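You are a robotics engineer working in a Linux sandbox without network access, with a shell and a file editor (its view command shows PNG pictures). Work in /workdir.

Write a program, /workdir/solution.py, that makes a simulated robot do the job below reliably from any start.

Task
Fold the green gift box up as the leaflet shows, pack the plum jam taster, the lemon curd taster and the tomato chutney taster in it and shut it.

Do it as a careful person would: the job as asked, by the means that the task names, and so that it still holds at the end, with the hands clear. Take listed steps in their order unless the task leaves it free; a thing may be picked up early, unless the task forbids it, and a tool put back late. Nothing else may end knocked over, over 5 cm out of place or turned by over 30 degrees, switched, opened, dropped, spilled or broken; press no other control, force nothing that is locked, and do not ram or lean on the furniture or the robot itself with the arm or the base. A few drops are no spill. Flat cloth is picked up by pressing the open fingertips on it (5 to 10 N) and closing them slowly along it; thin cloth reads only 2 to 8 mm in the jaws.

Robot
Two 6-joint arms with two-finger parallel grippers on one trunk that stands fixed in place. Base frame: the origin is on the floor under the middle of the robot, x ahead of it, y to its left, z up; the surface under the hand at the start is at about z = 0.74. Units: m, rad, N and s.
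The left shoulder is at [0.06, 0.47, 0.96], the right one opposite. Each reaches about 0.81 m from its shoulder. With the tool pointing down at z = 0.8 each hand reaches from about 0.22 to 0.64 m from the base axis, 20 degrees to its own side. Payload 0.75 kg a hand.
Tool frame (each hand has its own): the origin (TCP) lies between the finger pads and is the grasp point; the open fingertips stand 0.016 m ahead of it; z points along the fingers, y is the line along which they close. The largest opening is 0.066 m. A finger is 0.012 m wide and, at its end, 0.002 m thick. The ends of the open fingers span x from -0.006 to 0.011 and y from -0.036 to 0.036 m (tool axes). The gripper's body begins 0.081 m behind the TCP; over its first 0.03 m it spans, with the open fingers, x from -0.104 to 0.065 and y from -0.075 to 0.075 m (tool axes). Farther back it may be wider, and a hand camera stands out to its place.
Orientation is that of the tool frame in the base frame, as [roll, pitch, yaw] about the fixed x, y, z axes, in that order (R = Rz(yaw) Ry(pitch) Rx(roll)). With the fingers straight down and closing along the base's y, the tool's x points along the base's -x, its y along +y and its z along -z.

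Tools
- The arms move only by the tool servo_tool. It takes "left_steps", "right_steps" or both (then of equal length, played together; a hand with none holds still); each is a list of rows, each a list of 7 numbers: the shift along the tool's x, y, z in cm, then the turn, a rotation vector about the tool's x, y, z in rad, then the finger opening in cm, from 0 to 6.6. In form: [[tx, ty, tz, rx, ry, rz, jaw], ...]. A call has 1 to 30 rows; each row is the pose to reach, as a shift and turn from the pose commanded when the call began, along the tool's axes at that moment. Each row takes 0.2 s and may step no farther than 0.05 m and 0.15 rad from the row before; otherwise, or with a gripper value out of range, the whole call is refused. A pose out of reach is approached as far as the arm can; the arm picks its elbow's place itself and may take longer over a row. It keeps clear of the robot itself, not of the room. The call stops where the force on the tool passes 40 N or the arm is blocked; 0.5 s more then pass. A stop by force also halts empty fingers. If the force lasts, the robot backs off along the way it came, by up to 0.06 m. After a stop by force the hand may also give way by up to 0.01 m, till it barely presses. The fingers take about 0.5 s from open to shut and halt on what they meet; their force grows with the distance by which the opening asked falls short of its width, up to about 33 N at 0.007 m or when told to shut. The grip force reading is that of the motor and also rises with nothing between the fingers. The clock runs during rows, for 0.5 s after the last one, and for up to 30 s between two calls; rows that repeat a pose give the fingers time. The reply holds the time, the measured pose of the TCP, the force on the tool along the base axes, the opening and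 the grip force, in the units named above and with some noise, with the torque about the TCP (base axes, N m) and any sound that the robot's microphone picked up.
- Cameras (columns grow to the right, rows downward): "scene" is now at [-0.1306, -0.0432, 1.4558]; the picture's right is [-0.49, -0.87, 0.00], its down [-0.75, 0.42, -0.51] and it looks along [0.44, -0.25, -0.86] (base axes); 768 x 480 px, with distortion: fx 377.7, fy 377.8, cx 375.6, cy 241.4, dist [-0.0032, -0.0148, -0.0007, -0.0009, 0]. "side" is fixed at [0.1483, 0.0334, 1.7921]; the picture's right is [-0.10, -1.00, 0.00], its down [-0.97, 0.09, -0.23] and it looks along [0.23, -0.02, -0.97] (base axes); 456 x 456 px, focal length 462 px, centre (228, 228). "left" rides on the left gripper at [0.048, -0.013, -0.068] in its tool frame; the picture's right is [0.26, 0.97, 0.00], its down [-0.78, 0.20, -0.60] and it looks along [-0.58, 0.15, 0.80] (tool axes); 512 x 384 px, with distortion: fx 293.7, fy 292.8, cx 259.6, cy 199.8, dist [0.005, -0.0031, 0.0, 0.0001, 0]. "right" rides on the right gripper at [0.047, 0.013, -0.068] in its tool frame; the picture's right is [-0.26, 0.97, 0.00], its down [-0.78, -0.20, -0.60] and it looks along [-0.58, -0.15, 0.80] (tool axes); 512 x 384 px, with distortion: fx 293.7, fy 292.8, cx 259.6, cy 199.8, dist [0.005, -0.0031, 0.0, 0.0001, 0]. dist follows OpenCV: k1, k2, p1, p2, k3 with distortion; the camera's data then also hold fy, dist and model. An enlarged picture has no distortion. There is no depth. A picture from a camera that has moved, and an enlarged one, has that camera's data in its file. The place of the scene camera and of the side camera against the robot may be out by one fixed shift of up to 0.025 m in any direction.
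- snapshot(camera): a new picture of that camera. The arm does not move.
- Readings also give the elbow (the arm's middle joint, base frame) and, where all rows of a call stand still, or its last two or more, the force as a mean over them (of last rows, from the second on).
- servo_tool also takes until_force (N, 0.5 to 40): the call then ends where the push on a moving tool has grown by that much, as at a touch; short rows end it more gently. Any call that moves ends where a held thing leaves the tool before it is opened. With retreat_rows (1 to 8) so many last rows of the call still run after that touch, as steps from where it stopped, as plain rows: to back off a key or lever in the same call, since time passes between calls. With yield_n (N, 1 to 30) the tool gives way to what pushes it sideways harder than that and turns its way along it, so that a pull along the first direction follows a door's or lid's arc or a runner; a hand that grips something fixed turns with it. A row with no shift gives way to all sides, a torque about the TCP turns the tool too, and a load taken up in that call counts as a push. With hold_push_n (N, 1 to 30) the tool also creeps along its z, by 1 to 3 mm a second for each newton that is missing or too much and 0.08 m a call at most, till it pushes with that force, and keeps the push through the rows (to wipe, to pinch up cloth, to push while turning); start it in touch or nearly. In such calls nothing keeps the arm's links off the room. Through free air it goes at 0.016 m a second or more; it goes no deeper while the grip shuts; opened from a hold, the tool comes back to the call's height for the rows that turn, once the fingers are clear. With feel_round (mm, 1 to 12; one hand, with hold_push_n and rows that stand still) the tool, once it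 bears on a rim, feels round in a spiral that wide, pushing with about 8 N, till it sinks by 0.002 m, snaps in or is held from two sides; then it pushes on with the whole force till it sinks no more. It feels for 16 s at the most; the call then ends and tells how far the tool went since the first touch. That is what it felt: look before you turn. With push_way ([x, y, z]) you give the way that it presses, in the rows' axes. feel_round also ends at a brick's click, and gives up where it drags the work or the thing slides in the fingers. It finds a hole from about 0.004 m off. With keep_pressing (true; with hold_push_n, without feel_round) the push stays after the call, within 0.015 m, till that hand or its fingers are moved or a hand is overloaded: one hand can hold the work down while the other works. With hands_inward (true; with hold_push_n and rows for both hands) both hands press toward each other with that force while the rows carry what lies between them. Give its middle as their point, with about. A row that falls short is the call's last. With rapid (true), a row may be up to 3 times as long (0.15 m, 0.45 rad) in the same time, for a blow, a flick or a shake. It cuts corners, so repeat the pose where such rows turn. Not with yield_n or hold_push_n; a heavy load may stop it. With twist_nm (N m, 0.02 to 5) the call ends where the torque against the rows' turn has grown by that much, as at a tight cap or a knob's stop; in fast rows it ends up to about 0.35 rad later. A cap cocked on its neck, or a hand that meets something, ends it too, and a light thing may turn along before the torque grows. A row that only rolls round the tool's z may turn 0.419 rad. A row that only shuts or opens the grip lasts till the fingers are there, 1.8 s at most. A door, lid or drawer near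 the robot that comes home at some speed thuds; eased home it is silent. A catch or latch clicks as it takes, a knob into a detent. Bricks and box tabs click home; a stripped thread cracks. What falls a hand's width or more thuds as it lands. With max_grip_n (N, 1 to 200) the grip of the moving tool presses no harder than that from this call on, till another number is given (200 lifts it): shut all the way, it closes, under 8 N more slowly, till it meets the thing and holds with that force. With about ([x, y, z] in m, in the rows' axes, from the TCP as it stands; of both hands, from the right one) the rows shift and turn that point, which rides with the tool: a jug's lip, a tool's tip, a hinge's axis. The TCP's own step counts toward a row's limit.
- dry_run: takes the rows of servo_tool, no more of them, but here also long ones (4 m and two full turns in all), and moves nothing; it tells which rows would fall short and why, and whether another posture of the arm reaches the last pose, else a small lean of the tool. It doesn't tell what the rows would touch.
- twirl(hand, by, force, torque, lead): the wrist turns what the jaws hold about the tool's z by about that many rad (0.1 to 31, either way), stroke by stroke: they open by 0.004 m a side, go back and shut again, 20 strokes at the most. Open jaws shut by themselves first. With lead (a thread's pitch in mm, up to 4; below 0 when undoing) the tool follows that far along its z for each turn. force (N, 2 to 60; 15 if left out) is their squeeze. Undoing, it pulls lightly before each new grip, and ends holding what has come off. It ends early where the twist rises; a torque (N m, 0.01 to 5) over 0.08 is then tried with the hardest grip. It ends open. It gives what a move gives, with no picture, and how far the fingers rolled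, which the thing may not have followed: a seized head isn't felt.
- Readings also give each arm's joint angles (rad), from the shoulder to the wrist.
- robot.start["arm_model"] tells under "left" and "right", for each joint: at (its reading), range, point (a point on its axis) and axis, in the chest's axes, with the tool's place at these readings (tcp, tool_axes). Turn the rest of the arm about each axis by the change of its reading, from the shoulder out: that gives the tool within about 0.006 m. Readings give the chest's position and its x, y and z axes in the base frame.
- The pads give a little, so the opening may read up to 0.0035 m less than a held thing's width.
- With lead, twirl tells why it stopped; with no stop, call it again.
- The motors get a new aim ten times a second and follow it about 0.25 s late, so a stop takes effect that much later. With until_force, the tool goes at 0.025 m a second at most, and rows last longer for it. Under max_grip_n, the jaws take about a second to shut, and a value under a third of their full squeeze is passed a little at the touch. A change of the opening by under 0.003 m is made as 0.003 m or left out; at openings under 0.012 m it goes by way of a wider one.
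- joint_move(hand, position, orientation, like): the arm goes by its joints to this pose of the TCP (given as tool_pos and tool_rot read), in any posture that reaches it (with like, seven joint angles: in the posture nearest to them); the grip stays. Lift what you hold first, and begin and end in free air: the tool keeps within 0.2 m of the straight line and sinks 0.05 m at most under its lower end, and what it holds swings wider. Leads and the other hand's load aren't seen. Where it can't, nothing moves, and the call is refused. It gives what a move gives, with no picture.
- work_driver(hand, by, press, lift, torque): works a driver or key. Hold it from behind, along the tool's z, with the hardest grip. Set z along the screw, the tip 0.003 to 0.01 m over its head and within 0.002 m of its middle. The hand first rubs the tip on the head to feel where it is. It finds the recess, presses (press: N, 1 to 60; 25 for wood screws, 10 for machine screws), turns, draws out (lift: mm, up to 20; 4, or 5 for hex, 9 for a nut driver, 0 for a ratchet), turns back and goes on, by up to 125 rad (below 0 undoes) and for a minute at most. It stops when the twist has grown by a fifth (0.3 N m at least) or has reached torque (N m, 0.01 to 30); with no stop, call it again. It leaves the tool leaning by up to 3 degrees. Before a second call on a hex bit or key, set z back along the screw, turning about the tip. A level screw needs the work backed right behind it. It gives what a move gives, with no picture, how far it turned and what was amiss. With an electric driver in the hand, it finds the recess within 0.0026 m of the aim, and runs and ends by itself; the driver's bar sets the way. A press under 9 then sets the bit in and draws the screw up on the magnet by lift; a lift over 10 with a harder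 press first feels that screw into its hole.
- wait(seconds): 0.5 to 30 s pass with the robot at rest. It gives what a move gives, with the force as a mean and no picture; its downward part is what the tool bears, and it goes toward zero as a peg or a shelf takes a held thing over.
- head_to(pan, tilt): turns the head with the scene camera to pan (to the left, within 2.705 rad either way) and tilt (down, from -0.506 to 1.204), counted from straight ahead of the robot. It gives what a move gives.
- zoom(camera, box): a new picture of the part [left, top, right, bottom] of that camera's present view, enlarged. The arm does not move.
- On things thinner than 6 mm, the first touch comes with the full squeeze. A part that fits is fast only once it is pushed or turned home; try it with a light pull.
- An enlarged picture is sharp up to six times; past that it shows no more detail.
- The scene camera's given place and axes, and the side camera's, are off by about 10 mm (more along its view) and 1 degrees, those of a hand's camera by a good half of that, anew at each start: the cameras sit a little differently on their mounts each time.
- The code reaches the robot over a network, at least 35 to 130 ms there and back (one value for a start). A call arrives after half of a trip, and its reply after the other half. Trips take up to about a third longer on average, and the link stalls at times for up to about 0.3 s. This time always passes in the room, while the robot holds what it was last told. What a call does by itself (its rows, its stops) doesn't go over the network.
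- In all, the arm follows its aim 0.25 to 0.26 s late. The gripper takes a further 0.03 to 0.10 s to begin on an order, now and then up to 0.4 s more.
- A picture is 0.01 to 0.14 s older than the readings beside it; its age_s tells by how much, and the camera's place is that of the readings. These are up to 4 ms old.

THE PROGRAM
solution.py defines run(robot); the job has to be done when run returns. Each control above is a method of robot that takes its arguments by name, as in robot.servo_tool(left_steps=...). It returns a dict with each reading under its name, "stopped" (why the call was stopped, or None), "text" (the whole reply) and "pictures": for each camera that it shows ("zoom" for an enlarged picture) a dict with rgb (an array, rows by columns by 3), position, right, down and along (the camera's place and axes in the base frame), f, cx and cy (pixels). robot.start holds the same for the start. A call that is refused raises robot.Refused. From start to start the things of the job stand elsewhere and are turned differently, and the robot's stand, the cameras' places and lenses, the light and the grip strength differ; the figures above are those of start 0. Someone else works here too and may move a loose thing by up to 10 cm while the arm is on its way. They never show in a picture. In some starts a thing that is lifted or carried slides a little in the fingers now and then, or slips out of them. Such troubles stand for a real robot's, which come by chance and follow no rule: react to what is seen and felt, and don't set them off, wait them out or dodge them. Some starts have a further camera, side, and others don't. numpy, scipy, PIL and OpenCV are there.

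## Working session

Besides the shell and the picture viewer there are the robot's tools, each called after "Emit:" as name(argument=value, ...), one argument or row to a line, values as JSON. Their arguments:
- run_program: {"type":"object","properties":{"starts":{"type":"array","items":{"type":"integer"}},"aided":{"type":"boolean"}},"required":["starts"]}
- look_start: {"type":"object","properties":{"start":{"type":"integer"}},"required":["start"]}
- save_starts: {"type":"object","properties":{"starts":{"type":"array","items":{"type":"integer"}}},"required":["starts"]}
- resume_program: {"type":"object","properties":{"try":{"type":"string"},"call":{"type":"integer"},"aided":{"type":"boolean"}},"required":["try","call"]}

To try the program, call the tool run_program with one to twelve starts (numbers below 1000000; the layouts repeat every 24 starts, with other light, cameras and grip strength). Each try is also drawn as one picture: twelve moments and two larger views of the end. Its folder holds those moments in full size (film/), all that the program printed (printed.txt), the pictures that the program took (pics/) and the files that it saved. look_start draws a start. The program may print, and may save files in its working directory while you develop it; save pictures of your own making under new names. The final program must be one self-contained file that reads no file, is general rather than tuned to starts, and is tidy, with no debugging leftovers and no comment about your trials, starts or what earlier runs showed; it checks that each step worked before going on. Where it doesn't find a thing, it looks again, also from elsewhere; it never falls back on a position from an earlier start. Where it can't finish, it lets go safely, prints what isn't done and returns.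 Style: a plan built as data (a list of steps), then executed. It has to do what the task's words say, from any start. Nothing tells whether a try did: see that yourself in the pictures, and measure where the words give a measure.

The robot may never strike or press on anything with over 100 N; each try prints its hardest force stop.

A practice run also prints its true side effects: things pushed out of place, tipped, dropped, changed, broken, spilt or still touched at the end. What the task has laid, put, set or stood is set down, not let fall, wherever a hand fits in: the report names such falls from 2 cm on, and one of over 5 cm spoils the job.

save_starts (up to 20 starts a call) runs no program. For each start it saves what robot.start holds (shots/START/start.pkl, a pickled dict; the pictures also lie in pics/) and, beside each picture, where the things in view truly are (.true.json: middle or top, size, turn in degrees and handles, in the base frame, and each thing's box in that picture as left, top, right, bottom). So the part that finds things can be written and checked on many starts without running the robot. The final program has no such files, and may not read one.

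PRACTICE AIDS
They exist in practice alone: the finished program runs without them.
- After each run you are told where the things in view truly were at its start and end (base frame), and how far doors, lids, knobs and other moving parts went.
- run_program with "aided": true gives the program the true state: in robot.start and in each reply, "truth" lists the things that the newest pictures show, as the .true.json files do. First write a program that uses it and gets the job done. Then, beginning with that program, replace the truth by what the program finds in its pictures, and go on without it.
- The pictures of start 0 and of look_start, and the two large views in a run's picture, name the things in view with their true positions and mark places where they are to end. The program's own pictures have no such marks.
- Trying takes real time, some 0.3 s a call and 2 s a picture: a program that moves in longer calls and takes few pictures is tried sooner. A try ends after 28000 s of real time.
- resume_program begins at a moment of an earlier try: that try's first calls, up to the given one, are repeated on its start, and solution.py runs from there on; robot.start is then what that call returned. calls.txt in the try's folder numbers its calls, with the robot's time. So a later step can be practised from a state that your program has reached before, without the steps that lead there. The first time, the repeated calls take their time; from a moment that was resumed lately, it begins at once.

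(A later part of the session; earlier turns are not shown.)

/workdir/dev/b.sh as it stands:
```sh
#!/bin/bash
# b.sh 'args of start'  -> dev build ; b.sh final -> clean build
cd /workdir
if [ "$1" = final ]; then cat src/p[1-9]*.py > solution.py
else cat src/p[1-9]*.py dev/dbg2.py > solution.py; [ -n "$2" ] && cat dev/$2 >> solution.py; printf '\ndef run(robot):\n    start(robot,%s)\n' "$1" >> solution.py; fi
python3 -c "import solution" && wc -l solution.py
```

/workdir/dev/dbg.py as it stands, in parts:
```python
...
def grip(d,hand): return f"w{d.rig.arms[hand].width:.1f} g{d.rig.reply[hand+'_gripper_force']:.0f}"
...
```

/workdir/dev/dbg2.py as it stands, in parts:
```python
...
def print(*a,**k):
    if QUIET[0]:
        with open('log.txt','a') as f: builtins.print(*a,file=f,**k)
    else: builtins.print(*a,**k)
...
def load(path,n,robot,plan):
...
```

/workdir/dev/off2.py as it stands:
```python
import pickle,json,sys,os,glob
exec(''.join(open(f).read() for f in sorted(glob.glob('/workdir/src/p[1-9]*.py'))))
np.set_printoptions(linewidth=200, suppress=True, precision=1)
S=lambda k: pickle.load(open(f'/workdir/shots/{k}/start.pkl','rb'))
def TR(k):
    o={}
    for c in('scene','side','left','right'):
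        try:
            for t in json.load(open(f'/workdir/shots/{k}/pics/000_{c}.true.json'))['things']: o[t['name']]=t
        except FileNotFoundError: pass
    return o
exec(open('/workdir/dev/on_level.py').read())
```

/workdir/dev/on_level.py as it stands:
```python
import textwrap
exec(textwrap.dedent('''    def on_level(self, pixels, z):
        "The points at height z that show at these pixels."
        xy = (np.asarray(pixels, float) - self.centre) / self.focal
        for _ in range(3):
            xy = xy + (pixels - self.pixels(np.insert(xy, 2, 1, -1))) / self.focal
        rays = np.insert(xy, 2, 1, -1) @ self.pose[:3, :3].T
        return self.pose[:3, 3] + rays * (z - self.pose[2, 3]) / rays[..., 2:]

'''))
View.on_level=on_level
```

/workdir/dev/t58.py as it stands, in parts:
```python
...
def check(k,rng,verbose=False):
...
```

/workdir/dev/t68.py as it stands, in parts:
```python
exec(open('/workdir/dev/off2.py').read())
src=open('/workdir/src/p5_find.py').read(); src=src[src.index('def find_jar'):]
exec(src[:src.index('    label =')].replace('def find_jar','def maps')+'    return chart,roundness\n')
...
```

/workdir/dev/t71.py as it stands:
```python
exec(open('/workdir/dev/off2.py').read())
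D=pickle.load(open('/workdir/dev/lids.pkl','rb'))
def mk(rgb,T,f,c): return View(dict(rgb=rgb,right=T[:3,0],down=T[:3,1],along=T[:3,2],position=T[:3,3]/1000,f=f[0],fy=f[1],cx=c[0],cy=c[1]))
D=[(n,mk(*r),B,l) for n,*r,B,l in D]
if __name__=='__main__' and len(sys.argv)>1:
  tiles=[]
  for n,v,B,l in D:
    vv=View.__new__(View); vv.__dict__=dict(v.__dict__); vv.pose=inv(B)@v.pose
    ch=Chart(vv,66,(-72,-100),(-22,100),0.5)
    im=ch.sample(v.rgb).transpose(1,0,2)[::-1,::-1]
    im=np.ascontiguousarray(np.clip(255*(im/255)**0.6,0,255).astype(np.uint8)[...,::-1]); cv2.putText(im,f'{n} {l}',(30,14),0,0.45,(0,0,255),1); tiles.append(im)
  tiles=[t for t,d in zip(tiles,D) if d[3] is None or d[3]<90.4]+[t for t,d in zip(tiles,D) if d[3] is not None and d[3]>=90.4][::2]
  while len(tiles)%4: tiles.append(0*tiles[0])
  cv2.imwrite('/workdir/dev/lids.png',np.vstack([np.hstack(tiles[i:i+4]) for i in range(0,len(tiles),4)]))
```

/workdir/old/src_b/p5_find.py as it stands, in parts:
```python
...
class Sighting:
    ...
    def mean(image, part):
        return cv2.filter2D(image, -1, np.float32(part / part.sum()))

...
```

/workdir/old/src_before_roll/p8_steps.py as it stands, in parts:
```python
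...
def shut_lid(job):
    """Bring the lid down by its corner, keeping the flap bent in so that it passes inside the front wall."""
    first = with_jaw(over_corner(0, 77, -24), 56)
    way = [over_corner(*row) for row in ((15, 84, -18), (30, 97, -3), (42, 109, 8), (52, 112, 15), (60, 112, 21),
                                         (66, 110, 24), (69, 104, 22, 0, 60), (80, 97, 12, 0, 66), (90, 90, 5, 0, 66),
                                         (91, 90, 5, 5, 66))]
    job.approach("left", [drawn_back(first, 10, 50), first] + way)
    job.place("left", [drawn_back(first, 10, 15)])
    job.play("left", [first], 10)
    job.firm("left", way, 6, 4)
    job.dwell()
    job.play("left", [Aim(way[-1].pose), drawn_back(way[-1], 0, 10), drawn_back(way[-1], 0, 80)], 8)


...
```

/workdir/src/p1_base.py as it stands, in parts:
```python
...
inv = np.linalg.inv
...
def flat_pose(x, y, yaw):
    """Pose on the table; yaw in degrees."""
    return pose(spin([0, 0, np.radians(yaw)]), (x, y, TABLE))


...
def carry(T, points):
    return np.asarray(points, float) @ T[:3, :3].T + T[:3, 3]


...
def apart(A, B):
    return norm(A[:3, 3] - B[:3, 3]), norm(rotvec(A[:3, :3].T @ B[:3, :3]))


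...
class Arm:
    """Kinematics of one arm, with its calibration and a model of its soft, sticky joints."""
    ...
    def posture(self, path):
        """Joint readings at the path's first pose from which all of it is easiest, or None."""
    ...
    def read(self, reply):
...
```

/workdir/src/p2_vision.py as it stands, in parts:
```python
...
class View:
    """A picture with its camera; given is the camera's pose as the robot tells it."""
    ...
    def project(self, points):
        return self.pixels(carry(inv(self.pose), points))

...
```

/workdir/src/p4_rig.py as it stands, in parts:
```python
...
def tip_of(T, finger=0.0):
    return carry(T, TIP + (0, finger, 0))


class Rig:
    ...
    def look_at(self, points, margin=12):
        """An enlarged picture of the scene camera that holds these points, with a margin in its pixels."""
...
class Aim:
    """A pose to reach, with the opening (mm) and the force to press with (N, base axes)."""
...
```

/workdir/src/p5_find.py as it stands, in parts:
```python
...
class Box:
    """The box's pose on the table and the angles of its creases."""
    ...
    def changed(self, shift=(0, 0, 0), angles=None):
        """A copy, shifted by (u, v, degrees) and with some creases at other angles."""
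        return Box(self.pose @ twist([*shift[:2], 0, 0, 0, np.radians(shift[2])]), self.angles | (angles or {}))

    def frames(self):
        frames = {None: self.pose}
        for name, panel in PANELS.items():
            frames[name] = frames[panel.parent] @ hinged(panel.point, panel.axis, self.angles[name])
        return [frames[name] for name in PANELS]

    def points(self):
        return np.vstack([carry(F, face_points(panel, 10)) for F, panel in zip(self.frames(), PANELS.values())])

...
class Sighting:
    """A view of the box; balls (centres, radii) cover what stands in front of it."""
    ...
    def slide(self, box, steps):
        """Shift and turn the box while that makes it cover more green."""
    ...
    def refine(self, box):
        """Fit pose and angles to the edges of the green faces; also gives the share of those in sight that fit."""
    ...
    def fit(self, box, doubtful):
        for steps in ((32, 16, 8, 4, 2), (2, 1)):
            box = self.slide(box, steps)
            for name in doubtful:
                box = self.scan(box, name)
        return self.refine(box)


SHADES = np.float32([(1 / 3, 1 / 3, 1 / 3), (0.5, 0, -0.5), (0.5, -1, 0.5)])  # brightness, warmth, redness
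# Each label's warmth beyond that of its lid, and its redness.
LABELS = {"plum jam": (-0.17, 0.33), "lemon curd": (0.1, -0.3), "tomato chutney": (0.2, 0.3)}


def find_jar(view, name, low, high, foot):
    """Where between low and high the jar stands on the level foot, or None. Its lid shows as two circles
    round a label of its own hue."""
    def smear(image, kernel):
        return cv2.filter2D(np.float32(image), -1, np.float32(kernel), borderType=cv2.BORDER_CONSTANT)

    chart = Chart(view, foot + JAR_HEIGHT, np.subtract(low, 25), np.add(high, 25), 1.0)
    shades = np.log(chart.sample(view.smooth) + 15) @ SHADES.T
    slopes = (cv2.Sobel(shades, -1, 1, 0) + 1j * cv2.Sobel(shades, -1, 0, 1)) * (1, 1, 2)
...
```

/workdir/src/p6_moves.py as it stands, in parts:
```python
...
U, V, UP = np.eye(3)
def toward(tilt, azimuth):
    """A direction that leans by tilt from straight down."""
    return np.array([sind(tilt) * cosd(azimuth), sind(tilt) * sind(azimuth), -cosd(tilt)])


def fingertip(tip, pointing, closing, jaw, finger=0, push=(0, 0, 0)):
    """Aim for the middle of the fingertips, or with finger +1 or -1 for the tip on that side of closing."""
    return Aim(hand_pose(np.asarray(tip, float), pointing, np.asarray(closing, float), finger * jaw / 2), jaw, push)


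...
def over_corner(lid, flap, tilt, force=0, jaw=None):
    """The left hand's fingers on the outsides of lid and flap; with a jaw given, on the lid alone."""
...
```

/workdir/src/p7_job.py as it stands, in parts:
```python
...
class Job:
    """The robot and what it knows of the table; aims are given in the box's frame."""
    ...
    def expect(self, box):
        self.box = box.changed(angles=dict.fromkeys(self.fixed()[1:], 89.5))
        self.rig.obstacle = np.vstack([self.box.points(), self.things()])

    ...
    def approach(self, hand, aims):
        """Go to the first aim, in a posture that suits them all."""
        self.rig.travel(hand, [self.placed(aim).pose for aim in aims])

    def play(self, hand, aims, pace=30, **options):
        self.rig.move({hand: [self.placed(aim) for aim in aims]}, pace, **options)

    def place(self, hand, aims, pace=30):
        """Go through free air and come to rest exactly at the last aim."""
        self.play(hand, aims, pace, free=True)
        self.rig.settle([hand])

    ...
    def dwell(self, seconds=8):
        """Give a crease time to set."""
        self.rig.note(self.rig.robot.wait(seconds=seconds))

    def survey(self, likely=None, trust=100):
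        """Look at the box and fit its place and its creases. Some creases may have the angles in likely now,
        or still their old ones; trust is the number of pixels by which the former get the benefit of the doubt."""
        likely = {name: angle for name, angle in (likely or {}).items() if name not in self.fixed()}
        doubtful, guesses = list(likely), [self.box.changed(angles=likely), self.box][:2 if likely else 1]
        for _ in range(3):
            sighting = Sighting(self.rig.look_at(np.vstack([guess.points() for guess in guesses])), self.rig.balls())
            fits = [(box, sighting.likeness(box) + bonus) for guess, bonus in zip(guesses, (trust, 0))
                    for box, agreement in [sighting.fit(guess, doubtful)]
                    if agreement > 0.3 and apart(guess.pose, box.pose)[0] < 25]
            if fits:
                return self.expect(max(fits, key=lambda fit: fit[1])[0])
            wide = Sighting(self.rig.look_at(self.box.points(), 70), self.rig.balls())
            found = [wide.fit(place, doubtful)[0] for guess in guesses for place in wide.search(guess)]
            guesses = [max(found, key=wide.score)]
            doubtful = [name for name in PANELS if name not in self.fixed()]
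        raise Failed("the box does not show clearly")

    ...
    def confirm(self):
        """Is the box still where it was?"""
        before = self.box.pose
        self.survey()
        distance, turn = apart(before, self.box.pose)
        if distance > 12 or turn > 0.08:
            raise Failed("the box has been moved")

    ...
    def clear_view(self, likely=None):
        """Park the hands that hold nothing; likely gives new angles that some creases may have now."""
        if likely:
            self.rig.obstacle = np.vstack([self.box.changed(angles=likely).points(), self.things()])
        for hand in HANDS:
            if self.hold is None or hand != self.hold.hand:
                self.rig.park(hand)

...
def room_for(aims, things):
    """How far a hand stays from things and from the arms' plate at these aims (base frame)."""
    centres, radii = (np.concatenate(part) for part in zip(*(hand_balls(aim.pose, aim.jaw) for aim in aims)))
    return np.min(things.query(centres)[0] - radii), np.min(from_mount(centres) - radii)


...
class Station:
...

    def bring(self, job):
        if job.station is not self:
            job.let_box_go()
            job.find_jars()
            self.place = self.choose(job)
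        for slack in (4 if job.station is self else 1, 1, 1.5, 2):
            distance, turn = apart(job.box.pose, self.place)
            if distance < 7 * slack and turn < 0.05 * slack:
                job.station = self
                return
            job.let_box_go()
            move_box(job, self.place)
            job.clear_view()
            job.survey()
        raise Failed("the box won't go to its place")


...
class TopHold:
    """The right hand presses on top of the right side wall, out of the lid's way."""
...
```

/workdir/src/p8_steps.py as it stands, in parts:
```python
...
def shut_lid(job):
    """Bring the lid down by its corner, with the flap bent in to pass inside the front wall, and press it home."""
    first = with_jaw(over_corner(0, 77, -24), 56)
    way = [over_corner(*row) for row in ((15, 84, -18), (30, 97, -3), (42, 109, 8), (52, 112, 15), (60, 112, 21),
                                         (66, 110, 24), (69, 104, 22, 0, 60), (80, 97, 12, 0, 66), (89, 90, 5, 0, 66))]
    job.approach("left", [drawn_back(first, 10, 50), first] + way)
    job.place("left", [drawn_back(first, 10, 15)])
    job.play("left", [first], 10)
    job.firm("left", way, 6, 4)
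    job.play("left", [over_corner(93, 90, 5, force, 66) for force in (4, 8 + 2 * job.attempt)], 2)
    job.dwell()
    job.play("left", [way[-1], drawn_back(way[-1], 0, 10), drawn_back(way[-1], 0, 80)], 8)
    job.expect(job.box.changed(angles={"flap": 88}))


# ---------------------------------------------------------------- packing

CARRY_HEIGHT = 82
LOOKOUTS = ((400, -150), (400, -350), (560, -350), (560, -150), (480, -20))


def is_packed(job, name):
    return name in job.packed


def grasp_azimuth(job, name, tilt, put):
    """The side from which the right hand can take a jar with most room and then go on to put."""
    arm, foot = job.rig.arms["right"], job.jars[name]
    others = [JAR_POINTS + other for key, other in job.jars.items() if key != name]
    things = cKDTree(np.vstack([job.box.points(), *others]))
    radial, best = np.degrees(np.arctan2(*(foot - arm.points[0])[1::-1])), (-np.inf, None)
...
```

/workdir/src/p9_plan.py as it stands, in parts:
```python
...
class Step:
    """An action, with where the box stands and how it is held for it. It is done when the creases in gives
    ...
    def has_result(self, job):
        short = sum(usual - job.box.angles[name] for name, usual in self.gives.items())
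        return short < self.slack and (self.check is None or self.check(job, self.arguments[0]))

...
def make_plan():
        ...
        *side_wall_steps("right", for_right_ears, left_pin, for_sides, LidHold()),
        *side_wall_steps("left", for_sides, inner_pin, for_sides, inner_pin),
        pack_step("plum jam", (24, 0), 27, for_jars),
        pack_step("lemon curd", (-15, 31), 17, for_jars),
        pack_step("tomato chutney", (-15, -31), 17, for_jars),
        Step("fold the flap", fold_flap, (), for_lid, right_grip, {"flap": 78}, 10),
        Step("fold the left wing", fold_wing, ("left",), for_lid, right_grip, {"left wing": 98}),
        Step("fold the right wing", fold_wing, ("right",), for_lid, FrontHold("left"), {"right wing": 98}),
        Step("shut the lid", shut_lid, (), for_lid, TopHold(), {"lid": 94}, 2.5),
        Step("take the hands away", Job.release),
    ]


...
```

View /workdir/dev/lids.png

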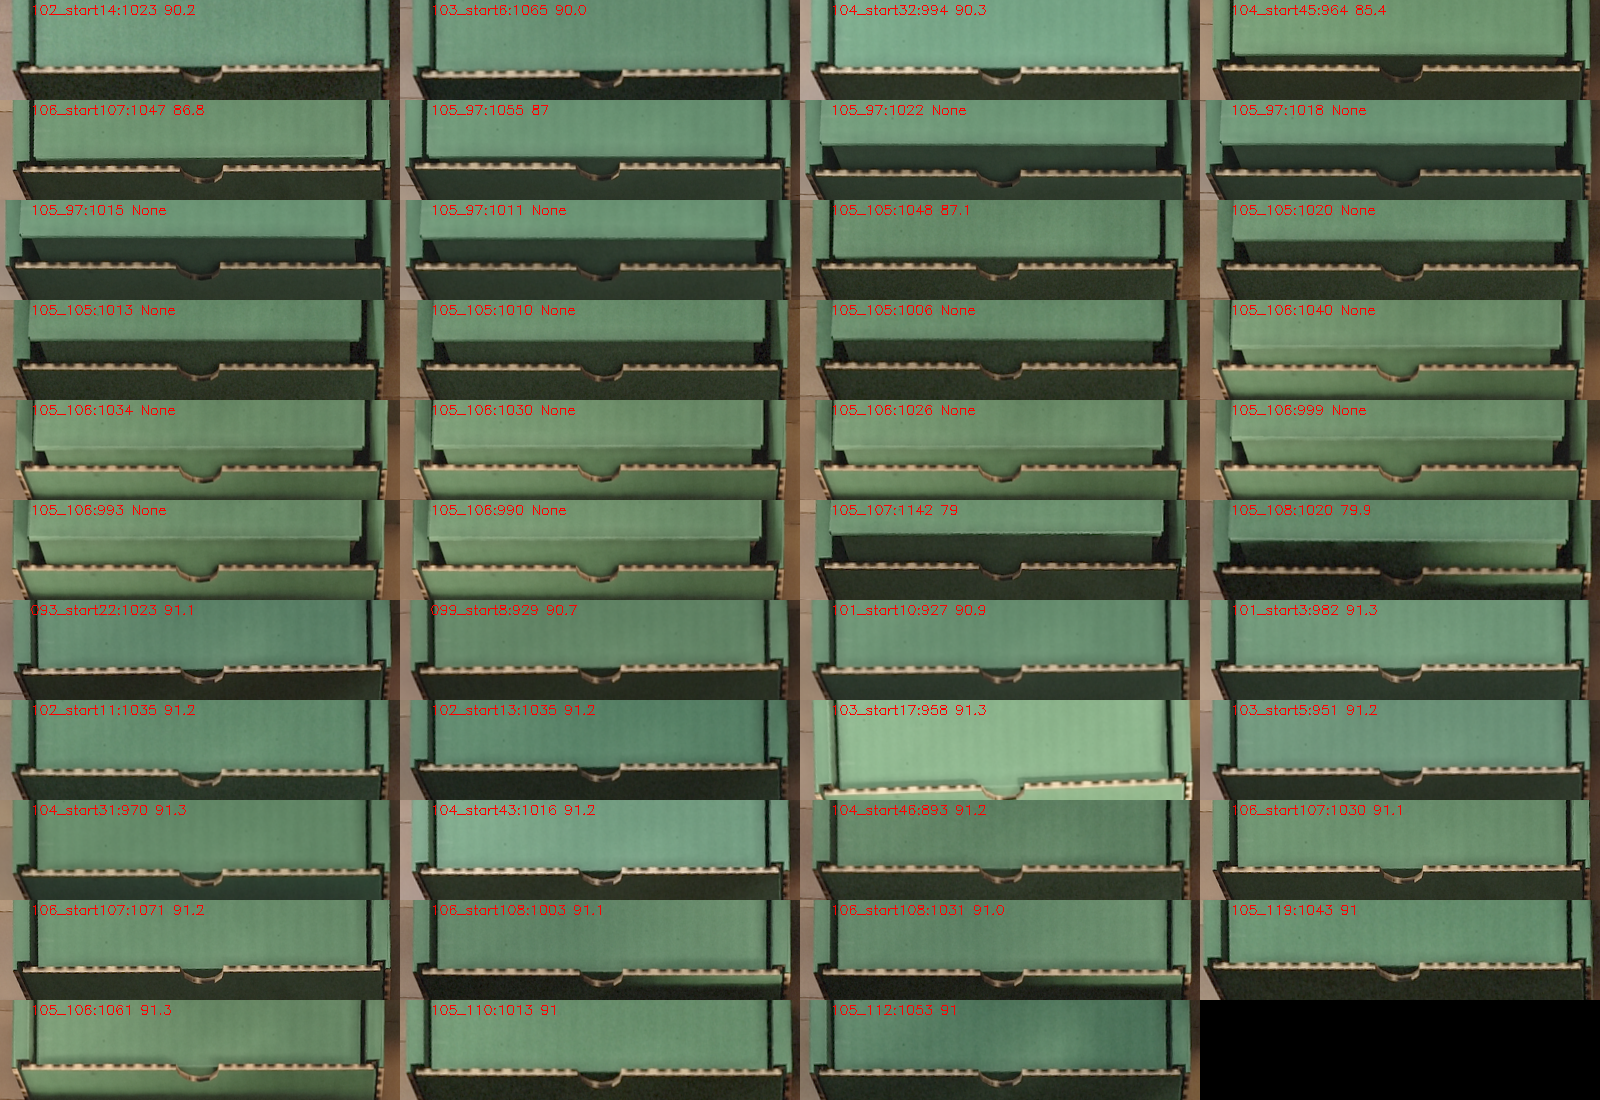

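```bash
cd /workdir && cat > dev/t72.py <<'E'
exec(open('/workdir/dev/t71.py').read())
def steps_of(view,B):
    u, v = np.meshgrid(np.arange(-72, 45, 0.5), np.r_[-75:-59, 60:76])
    x, y = view.project(carry(B, np.stack([u, v, np.full_like(u, 66)], -1))).reshape(2, 16, -1, 2).transpose(3, 0, 1, 2)
    green = map_coordinates(view.green, [y, x], order=1).mean(1)
    shade = np.median(map_coordinates(np.log(view.bright + 10), [y, x], order=1), 1)
    rims = green[:, :60].argmin(1)
    behind = np.array([own[rim:rim + 160] for own, rim in zip(shade, rims)])
    step = np.abs(behind[:, 4:] - behind[:, :-4])
    return green[[0,1],rims], rims, cv2.dilate(step, np.ones((1, 5), np.uint8)).min(0), step
for n,v,B,l in sorted(D,key=lambda d:d[3] or 0):
    g,r,s,raw=steps_of(v,B); k=10+s[10:].argmax()
    last=[(np.flatnonzero(s>t).max(initial=0))/2 for t in (0.04,0.06,0.1,0.2)]
    print(f'{n:20s}{l}',np.round(g*100).astype(int),r,'last',last,'peak',k/2,round(s[k],2),'far',round(s[16:].max(),2))
E
python3 dev/t72.py | sed 's/np.float64//g; s/[()]//g'
```

```text
105_97:1022         None [-7 -8] [26 27] last [16.0, 16.0, 16.0, 15.5] peak 12.5 0.98 far 0.98
105_97:1018         None [-7 -8] [27 27] last [16.0, 16.0, 15.5, 15.5] peak 12.0 1.02 far 1.02
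105_97:1015         None [-8 -8] [34 35] last [16.0, 15.5, 15.5, 15.0] peak 12.0 1.02 far 1.02
105_97:1011         None [-6 -7] [33 33] last [16.0, 15.5, 15.5, 15.0] peak 12.0 0.91 far 0.91
105_105:1020        None [-8 -9] [32 33] last [15.0, 15.0, 14.5, 14.5] peak 11.5 0.89 far 0.89
105_105:1013        None [-8 -8] [33 33] last [15.0, 15.0, 14.5, 14.5] peak 11.0 0.93 far 0.93
105_105:1010        None [-8 -8] [32 33] last [15.0, 14.5, 14.5, 14.5] peak 11.0 0.87 far 0.87
105_105:1006        None [-8 -8] [34 34] last [15.0, 15.0, 14.5, 14.0] peak 11.0 0.83 far 0.83
105_106:1040        None [-11 -10] [32 32] last [15.0, 12.0, 10.0, 3.5] peak 7.5 0.18 far 0.18
105_106:1034        None [-11 -10] [31 31] last [12.0, 12.0, 11.0, 9.5] peak 7.5 0.2 far 0.2
105_106:1030        None [-11 -10] [32 32] last [12.0, 11.0, 10.0, 4.0] peak 7.5 0.19 far 0.19
105_106:1026        None [-11 -10] [32 32] last [15.0, 12.0, 11.0, 9.5] peak 7.5 0.21 far 0.21
105_106:999         None [-11 -11] [32 32] last [18.5, 16.5, 15.0, 14.0] peak 12.0 0.21 far 0.21
105_106:993         None [-11 -11] [32 32] last [19.0, 16.5, 16.0, 14.0] peak 12.0 0.22 far 0.22
105_106:990         None [-11 -10] [32 32] last [16.5, 16.0, 14.5, 14.0] peak 12.0 0.2 far 0.2
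105_107:1142        79 [-9 -8] [34 34] last [20.5, 17.5, 17.0, 16.5] peak 13.5 0.96 far 0.96
105_108:1020        79.9 [-7 -8] [28 30] last [17.0, 16.0, 15.0, 2.5] peak 12.5 0.17 far 0.17
104_start45:964     85.4 [-9 -9] [32 33] last [8.0, 8.0, 7.5, 7.5] peak 5.0 1.27 far 0.08
106_start107:1047   86.8 [-9 -9] [32 31] last [7.0, 6.5, 6.0, 6.0] peak 5.0 1.06 far 0.03
105_97:1055         87 [-7 -7] [34 34] last [6.0, 6.0, 6.0, 5.5] peak 5.0 0.74 far 0.03
105_105:1048        87.1 [-8 -8] [34 34] last [6.0, 6.0, 5.5, 5.5] peak 5.0 0.56 far 0.03
103_start6:1065     90.0 [-6 -5] [24 25] last [6.0, 4.0, 3.5, 1.5] peak 5.0 0.05 far 0.01
102_start14:1023    90.2 [-6 -6] [28 26] last [6.0, 5.5, 5.0, 3.0] peak 5.0 0.12 far 0.03
104_start32:994     90.3 [-5 -4] [26 26] last [7.0, 5.5, 4.5, 3.0] peak 5.0 0.09 far 0.03
106_start108:992    90.5 [-8 -8] [28 28] last [5.5, 5.0, 1.5, 1.0] peak 5.0 0.06 far 0.02
099_start8:929      90.7 [-8 -8] [29 26] last [8.5, 6.5, 3.5, 3.0] peak 5.0 0.09 far 0.05
101_start16:883     90.7 [-6 -6] [31 27] last [6.5, 4.0, 3.0, 3.0] peak 5.0 0.06 far 0.02
105_109:1063        90.8 [-8 -7] [29 30] last [5.0, 3.0, 2.5, 0.0] peak 5.0 0.05 far 0.01
101_start10:927     90.9 [-6 -6] [32 29] last [6.0, 3.5, 1.5, 1.5] peak 5.0 0.06 far 0.01
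106_start107:1022   90.9 [-9 -8] [32 30] last [6.0, 4.5, 2.5, 1.5] peak 5.0 0.05 far 0.01
106_start107:1055   90.9 [-9 -8] [32 30] last [5.5, 4.0, 2.5, 1.5] peak 5.0 0.06 far 0.01
106_start108:1031   91.0 [-8 -8] [27 24] last [7.0, 6.5, 4.5, 1.0] peak 5.0 0.1 far 0.04
105_119:1043        91 [-6 -6] [30 30] last [7.5, 7.0, 4.5, 3.0] peak 5.0 0.09 far 0.03
105_99:1023         91 [-6 -6] [33 33] last [5.0, 4.5, 2.5, 1.5] peak 5.0 0.05 far 0.02
105_110:1013        91 [-7 -6] [24 24] last [7.5, 6.5, 3.0, 3.0] peak 5.0 0.06 far 0.03
105_112:1053        91 [-6 -6] [27 27] last [6.5, 5.5, 3.0, 1.5] peak 5.0 0.06 far 0.02
093_start22:1023    91.1 [-7 -7] [28 25] last [8.0, 7.0, 5.0, 3.0] peak 5.0 0.11 far 0.04
099_start7:1116     91.1 [-8 -8] [26 34] last [6.0, 5.0, 3.5, 1.0] peak 5.0 0.06 far 0.01
104_start28:993     91.1 [-6 -6] [28 28] last [7.5, 6.0, 4.5, 3.0] peak 5.0 0.1 far 0.04
106_start107:1030   91.1 [-9 -8] [32 30] last [5.5, 4.5, 2.5, 1.5] peak 5.0 0.06 far 0.01
106_start108:1003   91.1 [-8 -8] [27 24] last [8.0, 6.5, 6.0, 2.5] peak 5.0 0.12 far 0.05
101_start1:996      91.2 [-7 -6] [32 32] last [5.5, 4.5, 3.5, 1.0] peak 5.0 0.06 far 0.01
101_start9:924      91.2 [-5 -6] [32 29] last [6.5, 5.5, 3.0, 2.5] peak 5.0 0.08 far 0.01
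102_start11:1035    91.2 [-5 -5] [27 27] last [6.0, 5.0, 3.0, 1.5] peak 5.0 0.07 far 0.02
102_start12:955     91.2 [-7 -7] [30 29] last [6.5, 5.5, 3.0, 1.5] peak 5.0 0.08 far 0.02
102_start13:1035    91.2 [-5 -5] [30 29] last [7.5, 6.0, 4.5, 2.5] peak 5.0 0.08 far 0.03
103_start0:1072     91.2 [-6 -7] [32 29] last [6.5, 6.5, 2.5, 1.0] peak 5.0 0.09 far 0.02
103_start2:1022     91.2 [-9 -8] [32 27] last [6.0, 4.5, 1.5, 1.0] peak 5.0 0.06 far 0.01
103_start5:951      91.2 [-6 -6] [29 28] last [5.5, 4.5, 1.5, 1.0] peak 5.0 0.06 far 0.01
104_start42:1066    91.2 [-7 -7] [31 30] last [5.5, 4.5, 3.0, 1.0] peak 5.0 0.06 far 0.01
104_start43:1016    91.2 [-6 -5] [26 25] last [7.5, 6.5, 3.0, 3.0] peak 5.0 0.07 far 0.03
104_start44:936     91.2 [-6 -6] [32 28] last [6.0, 5.5, 2.5, 1.5] peak 5.0 0.07 far 0.01
104_start46:893     91.2 [-8 -8] [31 31] last [6.0, 5.0, 1.5, 1.0] peak 5.0 0.07 far 0.02
106_start107:1071   91.2 [-9 -8] [32 30] last [6.0, 5.0, 2.5, 1.5] peak 5.0 0.06 far 0.01
106_start108:1020   91.2 [-8 -8] [27 24] last [7.0, 6.5, 5.5, 2.5] peak 5.0 0.12 far 0.03
106_start108:1048   91.2 [-8 -8] [27 28] last [5.5, 4.5, 3.5, 1.0] peak 5.0 0.04 far 0.02
105_111:1111        91.2 [-6 -6] [31 31] last [7.0, 6.5, 3.0, 3.0] peak 5.0 0.08 far 0.03
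101_start3:982      91.3 [-6 -5] [33 31] last [6.0, 5.0, 2.5, 1.5] peak 5.0 0.06 far 0.01
103_start17:958     91.3 [-6 -5] [17  8] last [6.5, 6.5, 6.0, 5.0] peak 5.0 0.22 far 0.01
104_start31:970     91.3 [-6 -6] [27 27] last [6.5, 5.0, 4.0, 1.0] peak 5.0 0.08 far 0.02
105_106:1061        91.3 [-10 -10] [33 33] last [6.5, 6.5, 5.5, 1.5] peak 5.0 0.12 far 0.01
105_117:1096        91.3 [-7 -7] [31 31] last [5.5, 4.0, 2.5, 1.0] peak 5.0 0.06 far 0.02
```

```bash
cd /workdir && cat > dev/t73.py <<'E'
exec(open('/workdir/dev/off2.py').read())
def yaw_of(T): return np.degrees(np.arctan2(T[1,0],T[0,0]))
def mk(d):
    T=d['pose']; return View(dict(rgb=d['rgb'],right=T[:3,0],down=T[:3,1],along=T[:3,2],position=T[:3,3]/1000,f=d['focal'][0],fy=d['focal'][1],cx=d['centre'][0],cy=d['centre'][1]))
num=lambda p:int(re.findall(r'\d+',p.split('/')[-1])[0])
for f in sorted(glob.glob('/workdir/runs/*/log.txt')):
    r=os.path.dirname(f)
    if 'shut the lid' not in open(f).read(): continue
    svs=sorted(glob.glob(r+'/sv*.pkl'),key=num); d=pickle.load(open(svs[-1],'rb')); p=pickle.load(open(svs[-2],'rb')); v=mk(d)
    E=lambda B,T=d['T']: f"{np.round((inv(T)@B)[:2,3]).astype(int)}{yaw_of(B)-yaw_of(T):.0f}"
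    b=Box(p['fit'][0],p['fit'][1]|dict(lid=90,flap=88)); sg=Sighting(v,d['balls'])
    s=sg.slide(b,(4,2,1)); o,q=sg.fit(b,[]); o2,q2=sg.fit(b,['lid'])
    print(f"{r[14:]:13s} before {E(b.pose,p['T']):10s} now {E(b.pose):11s} slide {E(s.pose):10s} fit {E(o.pose):10s} q{q:.2f} lid{o.angles['lid']:.0f} | {E(o2.pose):10s} q{q2:.2f} lid{o2.angles['lid']:.0f}")
E
python3 dev/t73.py
```

```text
093_start22   before [ 1 -2]-1  now [ 2 -1]-1   slide [ 1 -1]-0  fit [ 1 -1]-0  q0.34 lid90 | [ 1 -1]-0  q0.37 lid97
099_start7    before [1 5]1     now [1 5]1      slide [0 5]1     fit [1 4]1     q0.11 lid90 | [1 4]1     q0.12 lid97
099_start8    before [-4 -1]-0  now [-3  0]-0   slide [-5  1]1   fit [-5 -1]1   q0.44 lid90 | [-5 -1]1   q0.47 lid97
101_start1    before [ 6 -4]-1  now [ 7 -4]-1   slide [ 6 -4]-1  fit [ 6 -4]-1  q0.66 lid90 | [ 6 -4]-1  q0.66 lid97
101_start10   before [-4  0]-1  now [-3  0]-1   slide [-5  0]-0  fit [-4  0]0   q0.64 lid90 | [-5  0]0   q0.70 lid96
101_start16   before [1 7]1     now [2 8]1      slide [1 8]1     fit [1 7]1     q0.62 lid90 | [1 7]1     q0.63 lid97
101_start3    before [-7  7]1   now [-6  7]1    slide [-7  7]1   fit [-7  6]1   q0.67 lid90 | [-7  6]1   q0.71 lid97
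101_start9    before [3 3]0     now [4 4]0      slide [4 3]0     fit [4 2]0     q0.47 lid90 | [4 2]0     q0.57 lid97
102_start11   before [0 2]1     now [0 2]1      slide [-2  2]1   fit [-1  2]1   q0.67 lid90 | [-1  2]1   q0.69 lid94
102_start12   before [0 6]0     now [0 6]0      slide [0 5]0     fit [0 6]0     q0.68 lid90 | [1 6]0     q0.71 lid94
102_start13   before [0 0]-1    now [-1  0]-1   slide [-1  0]-1  fit [1 1]-1    q0.65 lid94 | [1 1]-1    q0.61 lid94
102_start14   before [-7  4]0   now [-6  4]0    slide [-6  3]0   fit [-5  4]1   q0.50 lid90 | [-5  4]1   q0.52 lid95
103_start0    before [-2  1]-0  now [-2  1]-0   slide [-2  1]0   fit [-2  2]0   q0.53 lid90 | [-2  2]0   q0.57 lid95
103_start17   before [-6  4]1   now [2 3]-1     slide [-7  3]1   fit [-7  4]0   q0.70 lid90 | [-7  4]0   q0.70 lid94
103_start2    before [5 1]-0    now [6 2]-1     slide [5 2]-0    fit [7 3]0     q0.59 lid93 | [7 3]0     q0.58 lid94
103_start5    before [-3  1]-0  now [-2  2]-0   slide [-3  0]-0  fit [-3  1]0   q0.61 lid90 | [-3  1]0   q0.63 lid95
103_start6    before [6 2]0     now [7 3]0      slide [5 2]1     fit [6 3]1     q0.59 lid90 | [6 3]1     q0.60 lid94
104_start28   before [0 0]-0    now [0 0]-0     slide [ 0 -2]-0  fit [1 0]-0    q0.52 lid94 | [1 0]-0    q0.51 lid94
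104_start31   before [3 6]0     now [4 6]0      slide [2 5]1     fit [4 5]1     q0.72 lid90 | [4 5]1     q0.75 lid94
104_start32   before [-2  2]-0  now [-2  2]1    slide [-2  0]1   fit [-1  2]1   q0.46 lid90 | [-1  2]1   q0.47 lid94
104_start42   before [-2  2]0   now [-1  2]0    slide [-1  2]0   fit [-1  2]0   q0.50 lid90 | [-1  2]0   q0.55 lid95
104_start43   before [-1  1]-0  now [0 2]-0     slide [-1  0]-0  fit [-1  2]-0  q0.48 lid90 | [0 2]-0    q0.55 lid94
104_start44   before [-2  1]-1  now [-1  1]-1   slide [-1  2]0   fit [0 3]0     q0.67 lid90 | [0 3]0     q0.70 lid94
104_start45   before [ 0 -2]-0  now [ 1 -1]-1   slide [ 1 -1]-0  fit [-1  0]-0  q0.35 lid90 | [-1  0]-0  q0.35 lid90
104_start46   before [ 0 -3]-1  now [ 1 -2]-1   slide [ 1 -3]-1  fit [ 3 -3]-1  q0.65 lid93 | [ 2 -2]-0  q0.70 lid94
106_start107  before [-3  2]-0  now [-1  2]-0   slide [-1  0]-0  fit [-2  1]0   q0.49 lid90 | [-2  1]0   q0.52 lid96
106_start108  before [0 3]1     now [1 5]1      slide [-1  3]1   fit [-1  2]1   q0.36 lid90 | [-2  3]1   q0.37 lid95
```

```bash
cd /workdir && python3 - <<'E'
def rep(f,*pairs):
    s=open(f).read()
    for o,n in pairs:
        assert s.count(o)==1,(f,o)
        s=s.replace(o,n)
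    open(f,'w').write(s)
rep('src/p5_find.py',('''        return self.refine(box)

''','''        return self.refine(box)


def lid_lies_flush(view, box):
    """Does the lid's face run evenly up to the front wall's cut edge? A raised lid shows its fold behind that."""
    u, v = np.meshgrid(np.arange(-76, 45, 0.5), np.r_[-75:-59, 60:76])
    strips = carry(box.pose, np.stack([u, v, np.full_like(u, 66)], -1)).reshape(2, 16, -1, 3)
    pixels = np.moveaxis(view.project(strips), -1, 0)[::-1]
    green = map_coordinates(view.green, pixels, order=1).mean(1)[:, :68]
    shade = np.median(map_coordinates(np.log(view.bright + 10), pixels, order=1), 1)
    behind = np.array([own[edge:edge + 160] for own, edge in zip(shade, green.argmin(1))])
    steps = cv2.dilate(np.abs(behind[:, 4:] - behind[:, :-4]), np.ones((1, 5), np.uint8)).min(0)
    distance = np.arange(len(steps)) / 2
    return np.all(green.min(1) < 0) and np.all((distance < 5) | (steps < np.interp(distance, (5, 8), (0.35, 0.1))))

'''))
s=open('src/p6_moves.py').read()
open('src/p6_moves.py','w').write(s+'''

def on_lid(height=0, force=0):
    """One of the left hand's fingers on the lid and the other on the side wall, which stops it once the lid is home."""
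    return fingertip((-10, 90, 66 + height), toward(3, 45), U + V, 40, 1, -force * UP)
''')
rep('src/p7_job.py',('''if agreement > 0.3 and apart(guess.pose, box.pose)[0] < 25]''','''if agreement > (0.05 if box.is_shut() else 0.3) and apart(guess.pose, box.pose)[0] < 25]'''),
 ('''    def bring(self, job):
''','''    def bring(self, job):
        """Move the box here, unless its lid is in the way of the grip."""
        if job.box.angles["lid"] > 30:
            return
'''))
rep('src/p5_find.py',('''    def frames(self):
''','''    def is_shut(self):
        return self.angles["lid"] > 65

    def frames(self):
'''))
rep('src/p8_steps.py',('''with the flap bent in to pass inside the front wall, and press it home."""''','''keeping the flap bent in so that it passes inside the front wall."""'''),
 ('''    job.play("left", [over_corner(93, 90, 5, force, 66) for force in (4, 8 + 2 * job.attempt)], 2)
''',''),
 ('''    job.expect(job.box.changed(angles={"flap": 88}))
''','''    job.expect(job.box.changed(angles={"flap": 88}))


def press_lid(job):
    """Press the lid level with the walls and ease off slowly."""
    job.approach("left", [on_lid(110), on_lid()])
    job.confirm()
    job.place("left", [on_lid(110), on_lid(35)])
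    job.play("left", [on_lid(), on_lid(0, 10 + 2 * job.attempt)], 3)
    job.dwell()
    job.play("left", [on_lid(), on_lid(12)], 1.5)
    job.play("left", [on_lid(110)], 12)
    job.clear_view()


def is_home(job):
    return lid_lies_flush(job.rig.look_at(job.box.points()), job.box)
'''))
rep('src/p9_plan.py',('self.check(job, self.arguments[0])','self.check(job, *self.arguments[:1])'),
 ('''TopHold(), {"lid": 94}, 2.5),
        Step("take the hands away", Job.release),
''','''TopHold(), {"lid": 90}, 15),
        Step("press the lid home", press_lid, (), for_lid, check=is_home),
'''))
E
cat > dev/t74.py <<'E'
exec(open('/workdir/dev/t71.py').read())
bad=[(n,l) for n,v,B,l in D if bool(lid_lies_flush(v,Box(B)))!=((l or 0)>89)]
print(len(D),'wrong:',bad)
bad=[(n,l,s) for n,v,B,l in D for s in ((5,0,0),(-5,0,0),(0,5,0),(0,-5,0),(0,0,2),(0,0,-2)) if bool(lid_lies_flush(v,Box(B).changed(s)))!=((l or 0)>89)]
print('shifted wrong:',bad)
arm=Arm('left',S(0))
for x,y,yaw in ((340,100,0),(320,80,8),(360,120,-8),(300,20,0),(400,180,0),(420,20,10)):
    B=flat_pose(x,y,yaw); q=arm.posture([B@a.pose for a in (on_lid(110),on_lid())]); print(x,y,q, room_for([Aim(B@on_lid().pose,40)],cKDTree(np.zeros((1,3))))[1].round())
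print(tip_of(on_lid().pose,20),tip_of(on_lid().pose,-20))
E
python3 dev/t74.py; awk 'length>120' src/*.py
```

```text
62 wrong: []
shifted wrong: []
340 100 [ 0.9  0.2  1.8 -0.1  1.2  0.1] 94.0
320 80 [ 1.   0.2  1.8 -0.1  1.2  0.4] 69.0
360 120 [ 0.8  0.2  1.8 -0.1  1.2 -0.1] 117.0
300 20 [ 1.1  0.3  1.6 -0.1  1.3  0.3] 58.0
400 180 [ 0.6  0.2  1.8 -0.1  1.2 -0.1] 149.0
420 20 [ 0.9  0.6  1.2 -0.1  1.4  0.3] 151.0
[-10.  90.  66.] [-38.2  61.8  63.9]
```

```bash
cd /workdir && python3 - <<'E'
import glob,cv2,numpy as np,re
num=lambda p:int(re.findall(r'\d+',p.split('/')[-1])[0])
rows=[]
for s in (99,107):
    fs=[f for f in sorted(glob.glob(f'runs/105_start{s}/pics/*_right.png'),key=num) if num(f)>500]
    print(s,[num(f) for f in fs])
    ims=[]
    for f in fs[2:8]:
        im=cv2.resize(cv2.imread(f),(400,300)); cv2.putText(im,f'{s}:{num(f)}',(5,20),0,0.6,(0,0,255),2); ims.append(im)
    rows+= [np.hstack(ims[:3]),np.hstack(ims[3:])]
cv2.imwrite('dev/j.png',np.vstack(rows))
E
```

```text
99 [773, 777, 795, 802, 807, 817, 819, 836, 844, 847, 864]
107 [870, 875, 892, 900, 905, 918, 921, 935, 945, 950, 967]
```

View /workdir/dev/j.png

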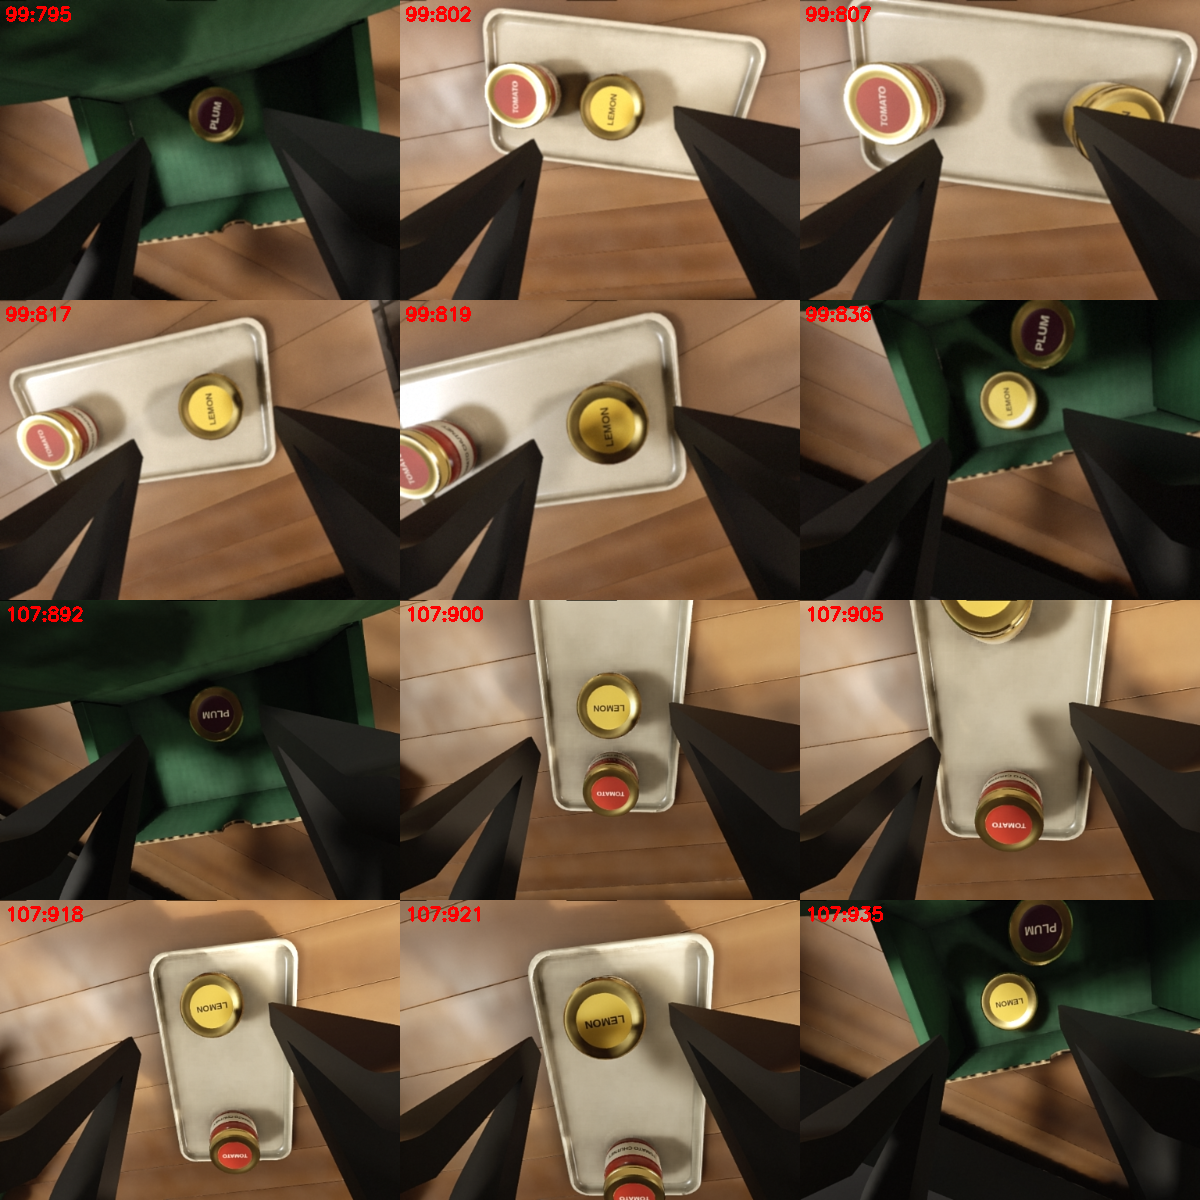

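```bash
cd /workdir && rm -rf dev/lock && dev/b.sh final && tail -60 solution.py | head -22
```

```text
2180 solution.py
    return [
        Step("find the blank", find_box),
        Step("calibrate the arms on the blank", calibrate_on_blank),
        Step("slide the blank into place and calibrate there", calibrate_on_blank, (), for_back),
        Step("lift the left back ear", lift_rim, ("left", Edge((85, 90), V, 51.5, 1), 46, 1), for_back, back_pin,
             {"left back ear": 19, "back": 0}, 10),
        Step("raise the back wall", raise_back_wall, (), for_back, back_pin, {"back": 73}, 9),
        Step("lift the left front ear", lift_rim, ("left", Edge((-85, 90), V, 51.5, 1), 46, 1), for_front, front_pin,
             {"left front ear": 19, "front": 0}, 10),
        Step("lift the front wall", lift_front_wall, (), for_front, front_pin, {"front": 52, "left front ear": 8}, 28),
        Step("raise the front wall", raise_front_wall, (), for_front, front_pin, {"front": 87}, 13),
        ear_step("left", "front", for_front, front_pin),
        ear_step("left", "back", for_front, front_pin),
        ear_step("right", "front", for_right_ears, left_pin),
        ear_step("right", "back", for_right_ears, left_pin),
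        *side_wall_steps("right", for_right_ears, left_pin, for_sides, LidHold()),
        *side_wall_steps("left", for_sides, inner_pin, for_sides, inner_pin),
        pack_step("plum jam", (24, 0), 27, for_jars),
        pack_step("lemon curd", (-15, 31), 17, for_jars),
        pack_step("tomato chutney", (-15, -31), 17, for_jars),
        Step("fold the flap", fold_flap, (), for_lid, right_grip, {"flap": 78}, 10),
        Step("fold the left wing", fold_wing, ("left",), for_lid, right_grip, {"left wing": 98}),
```

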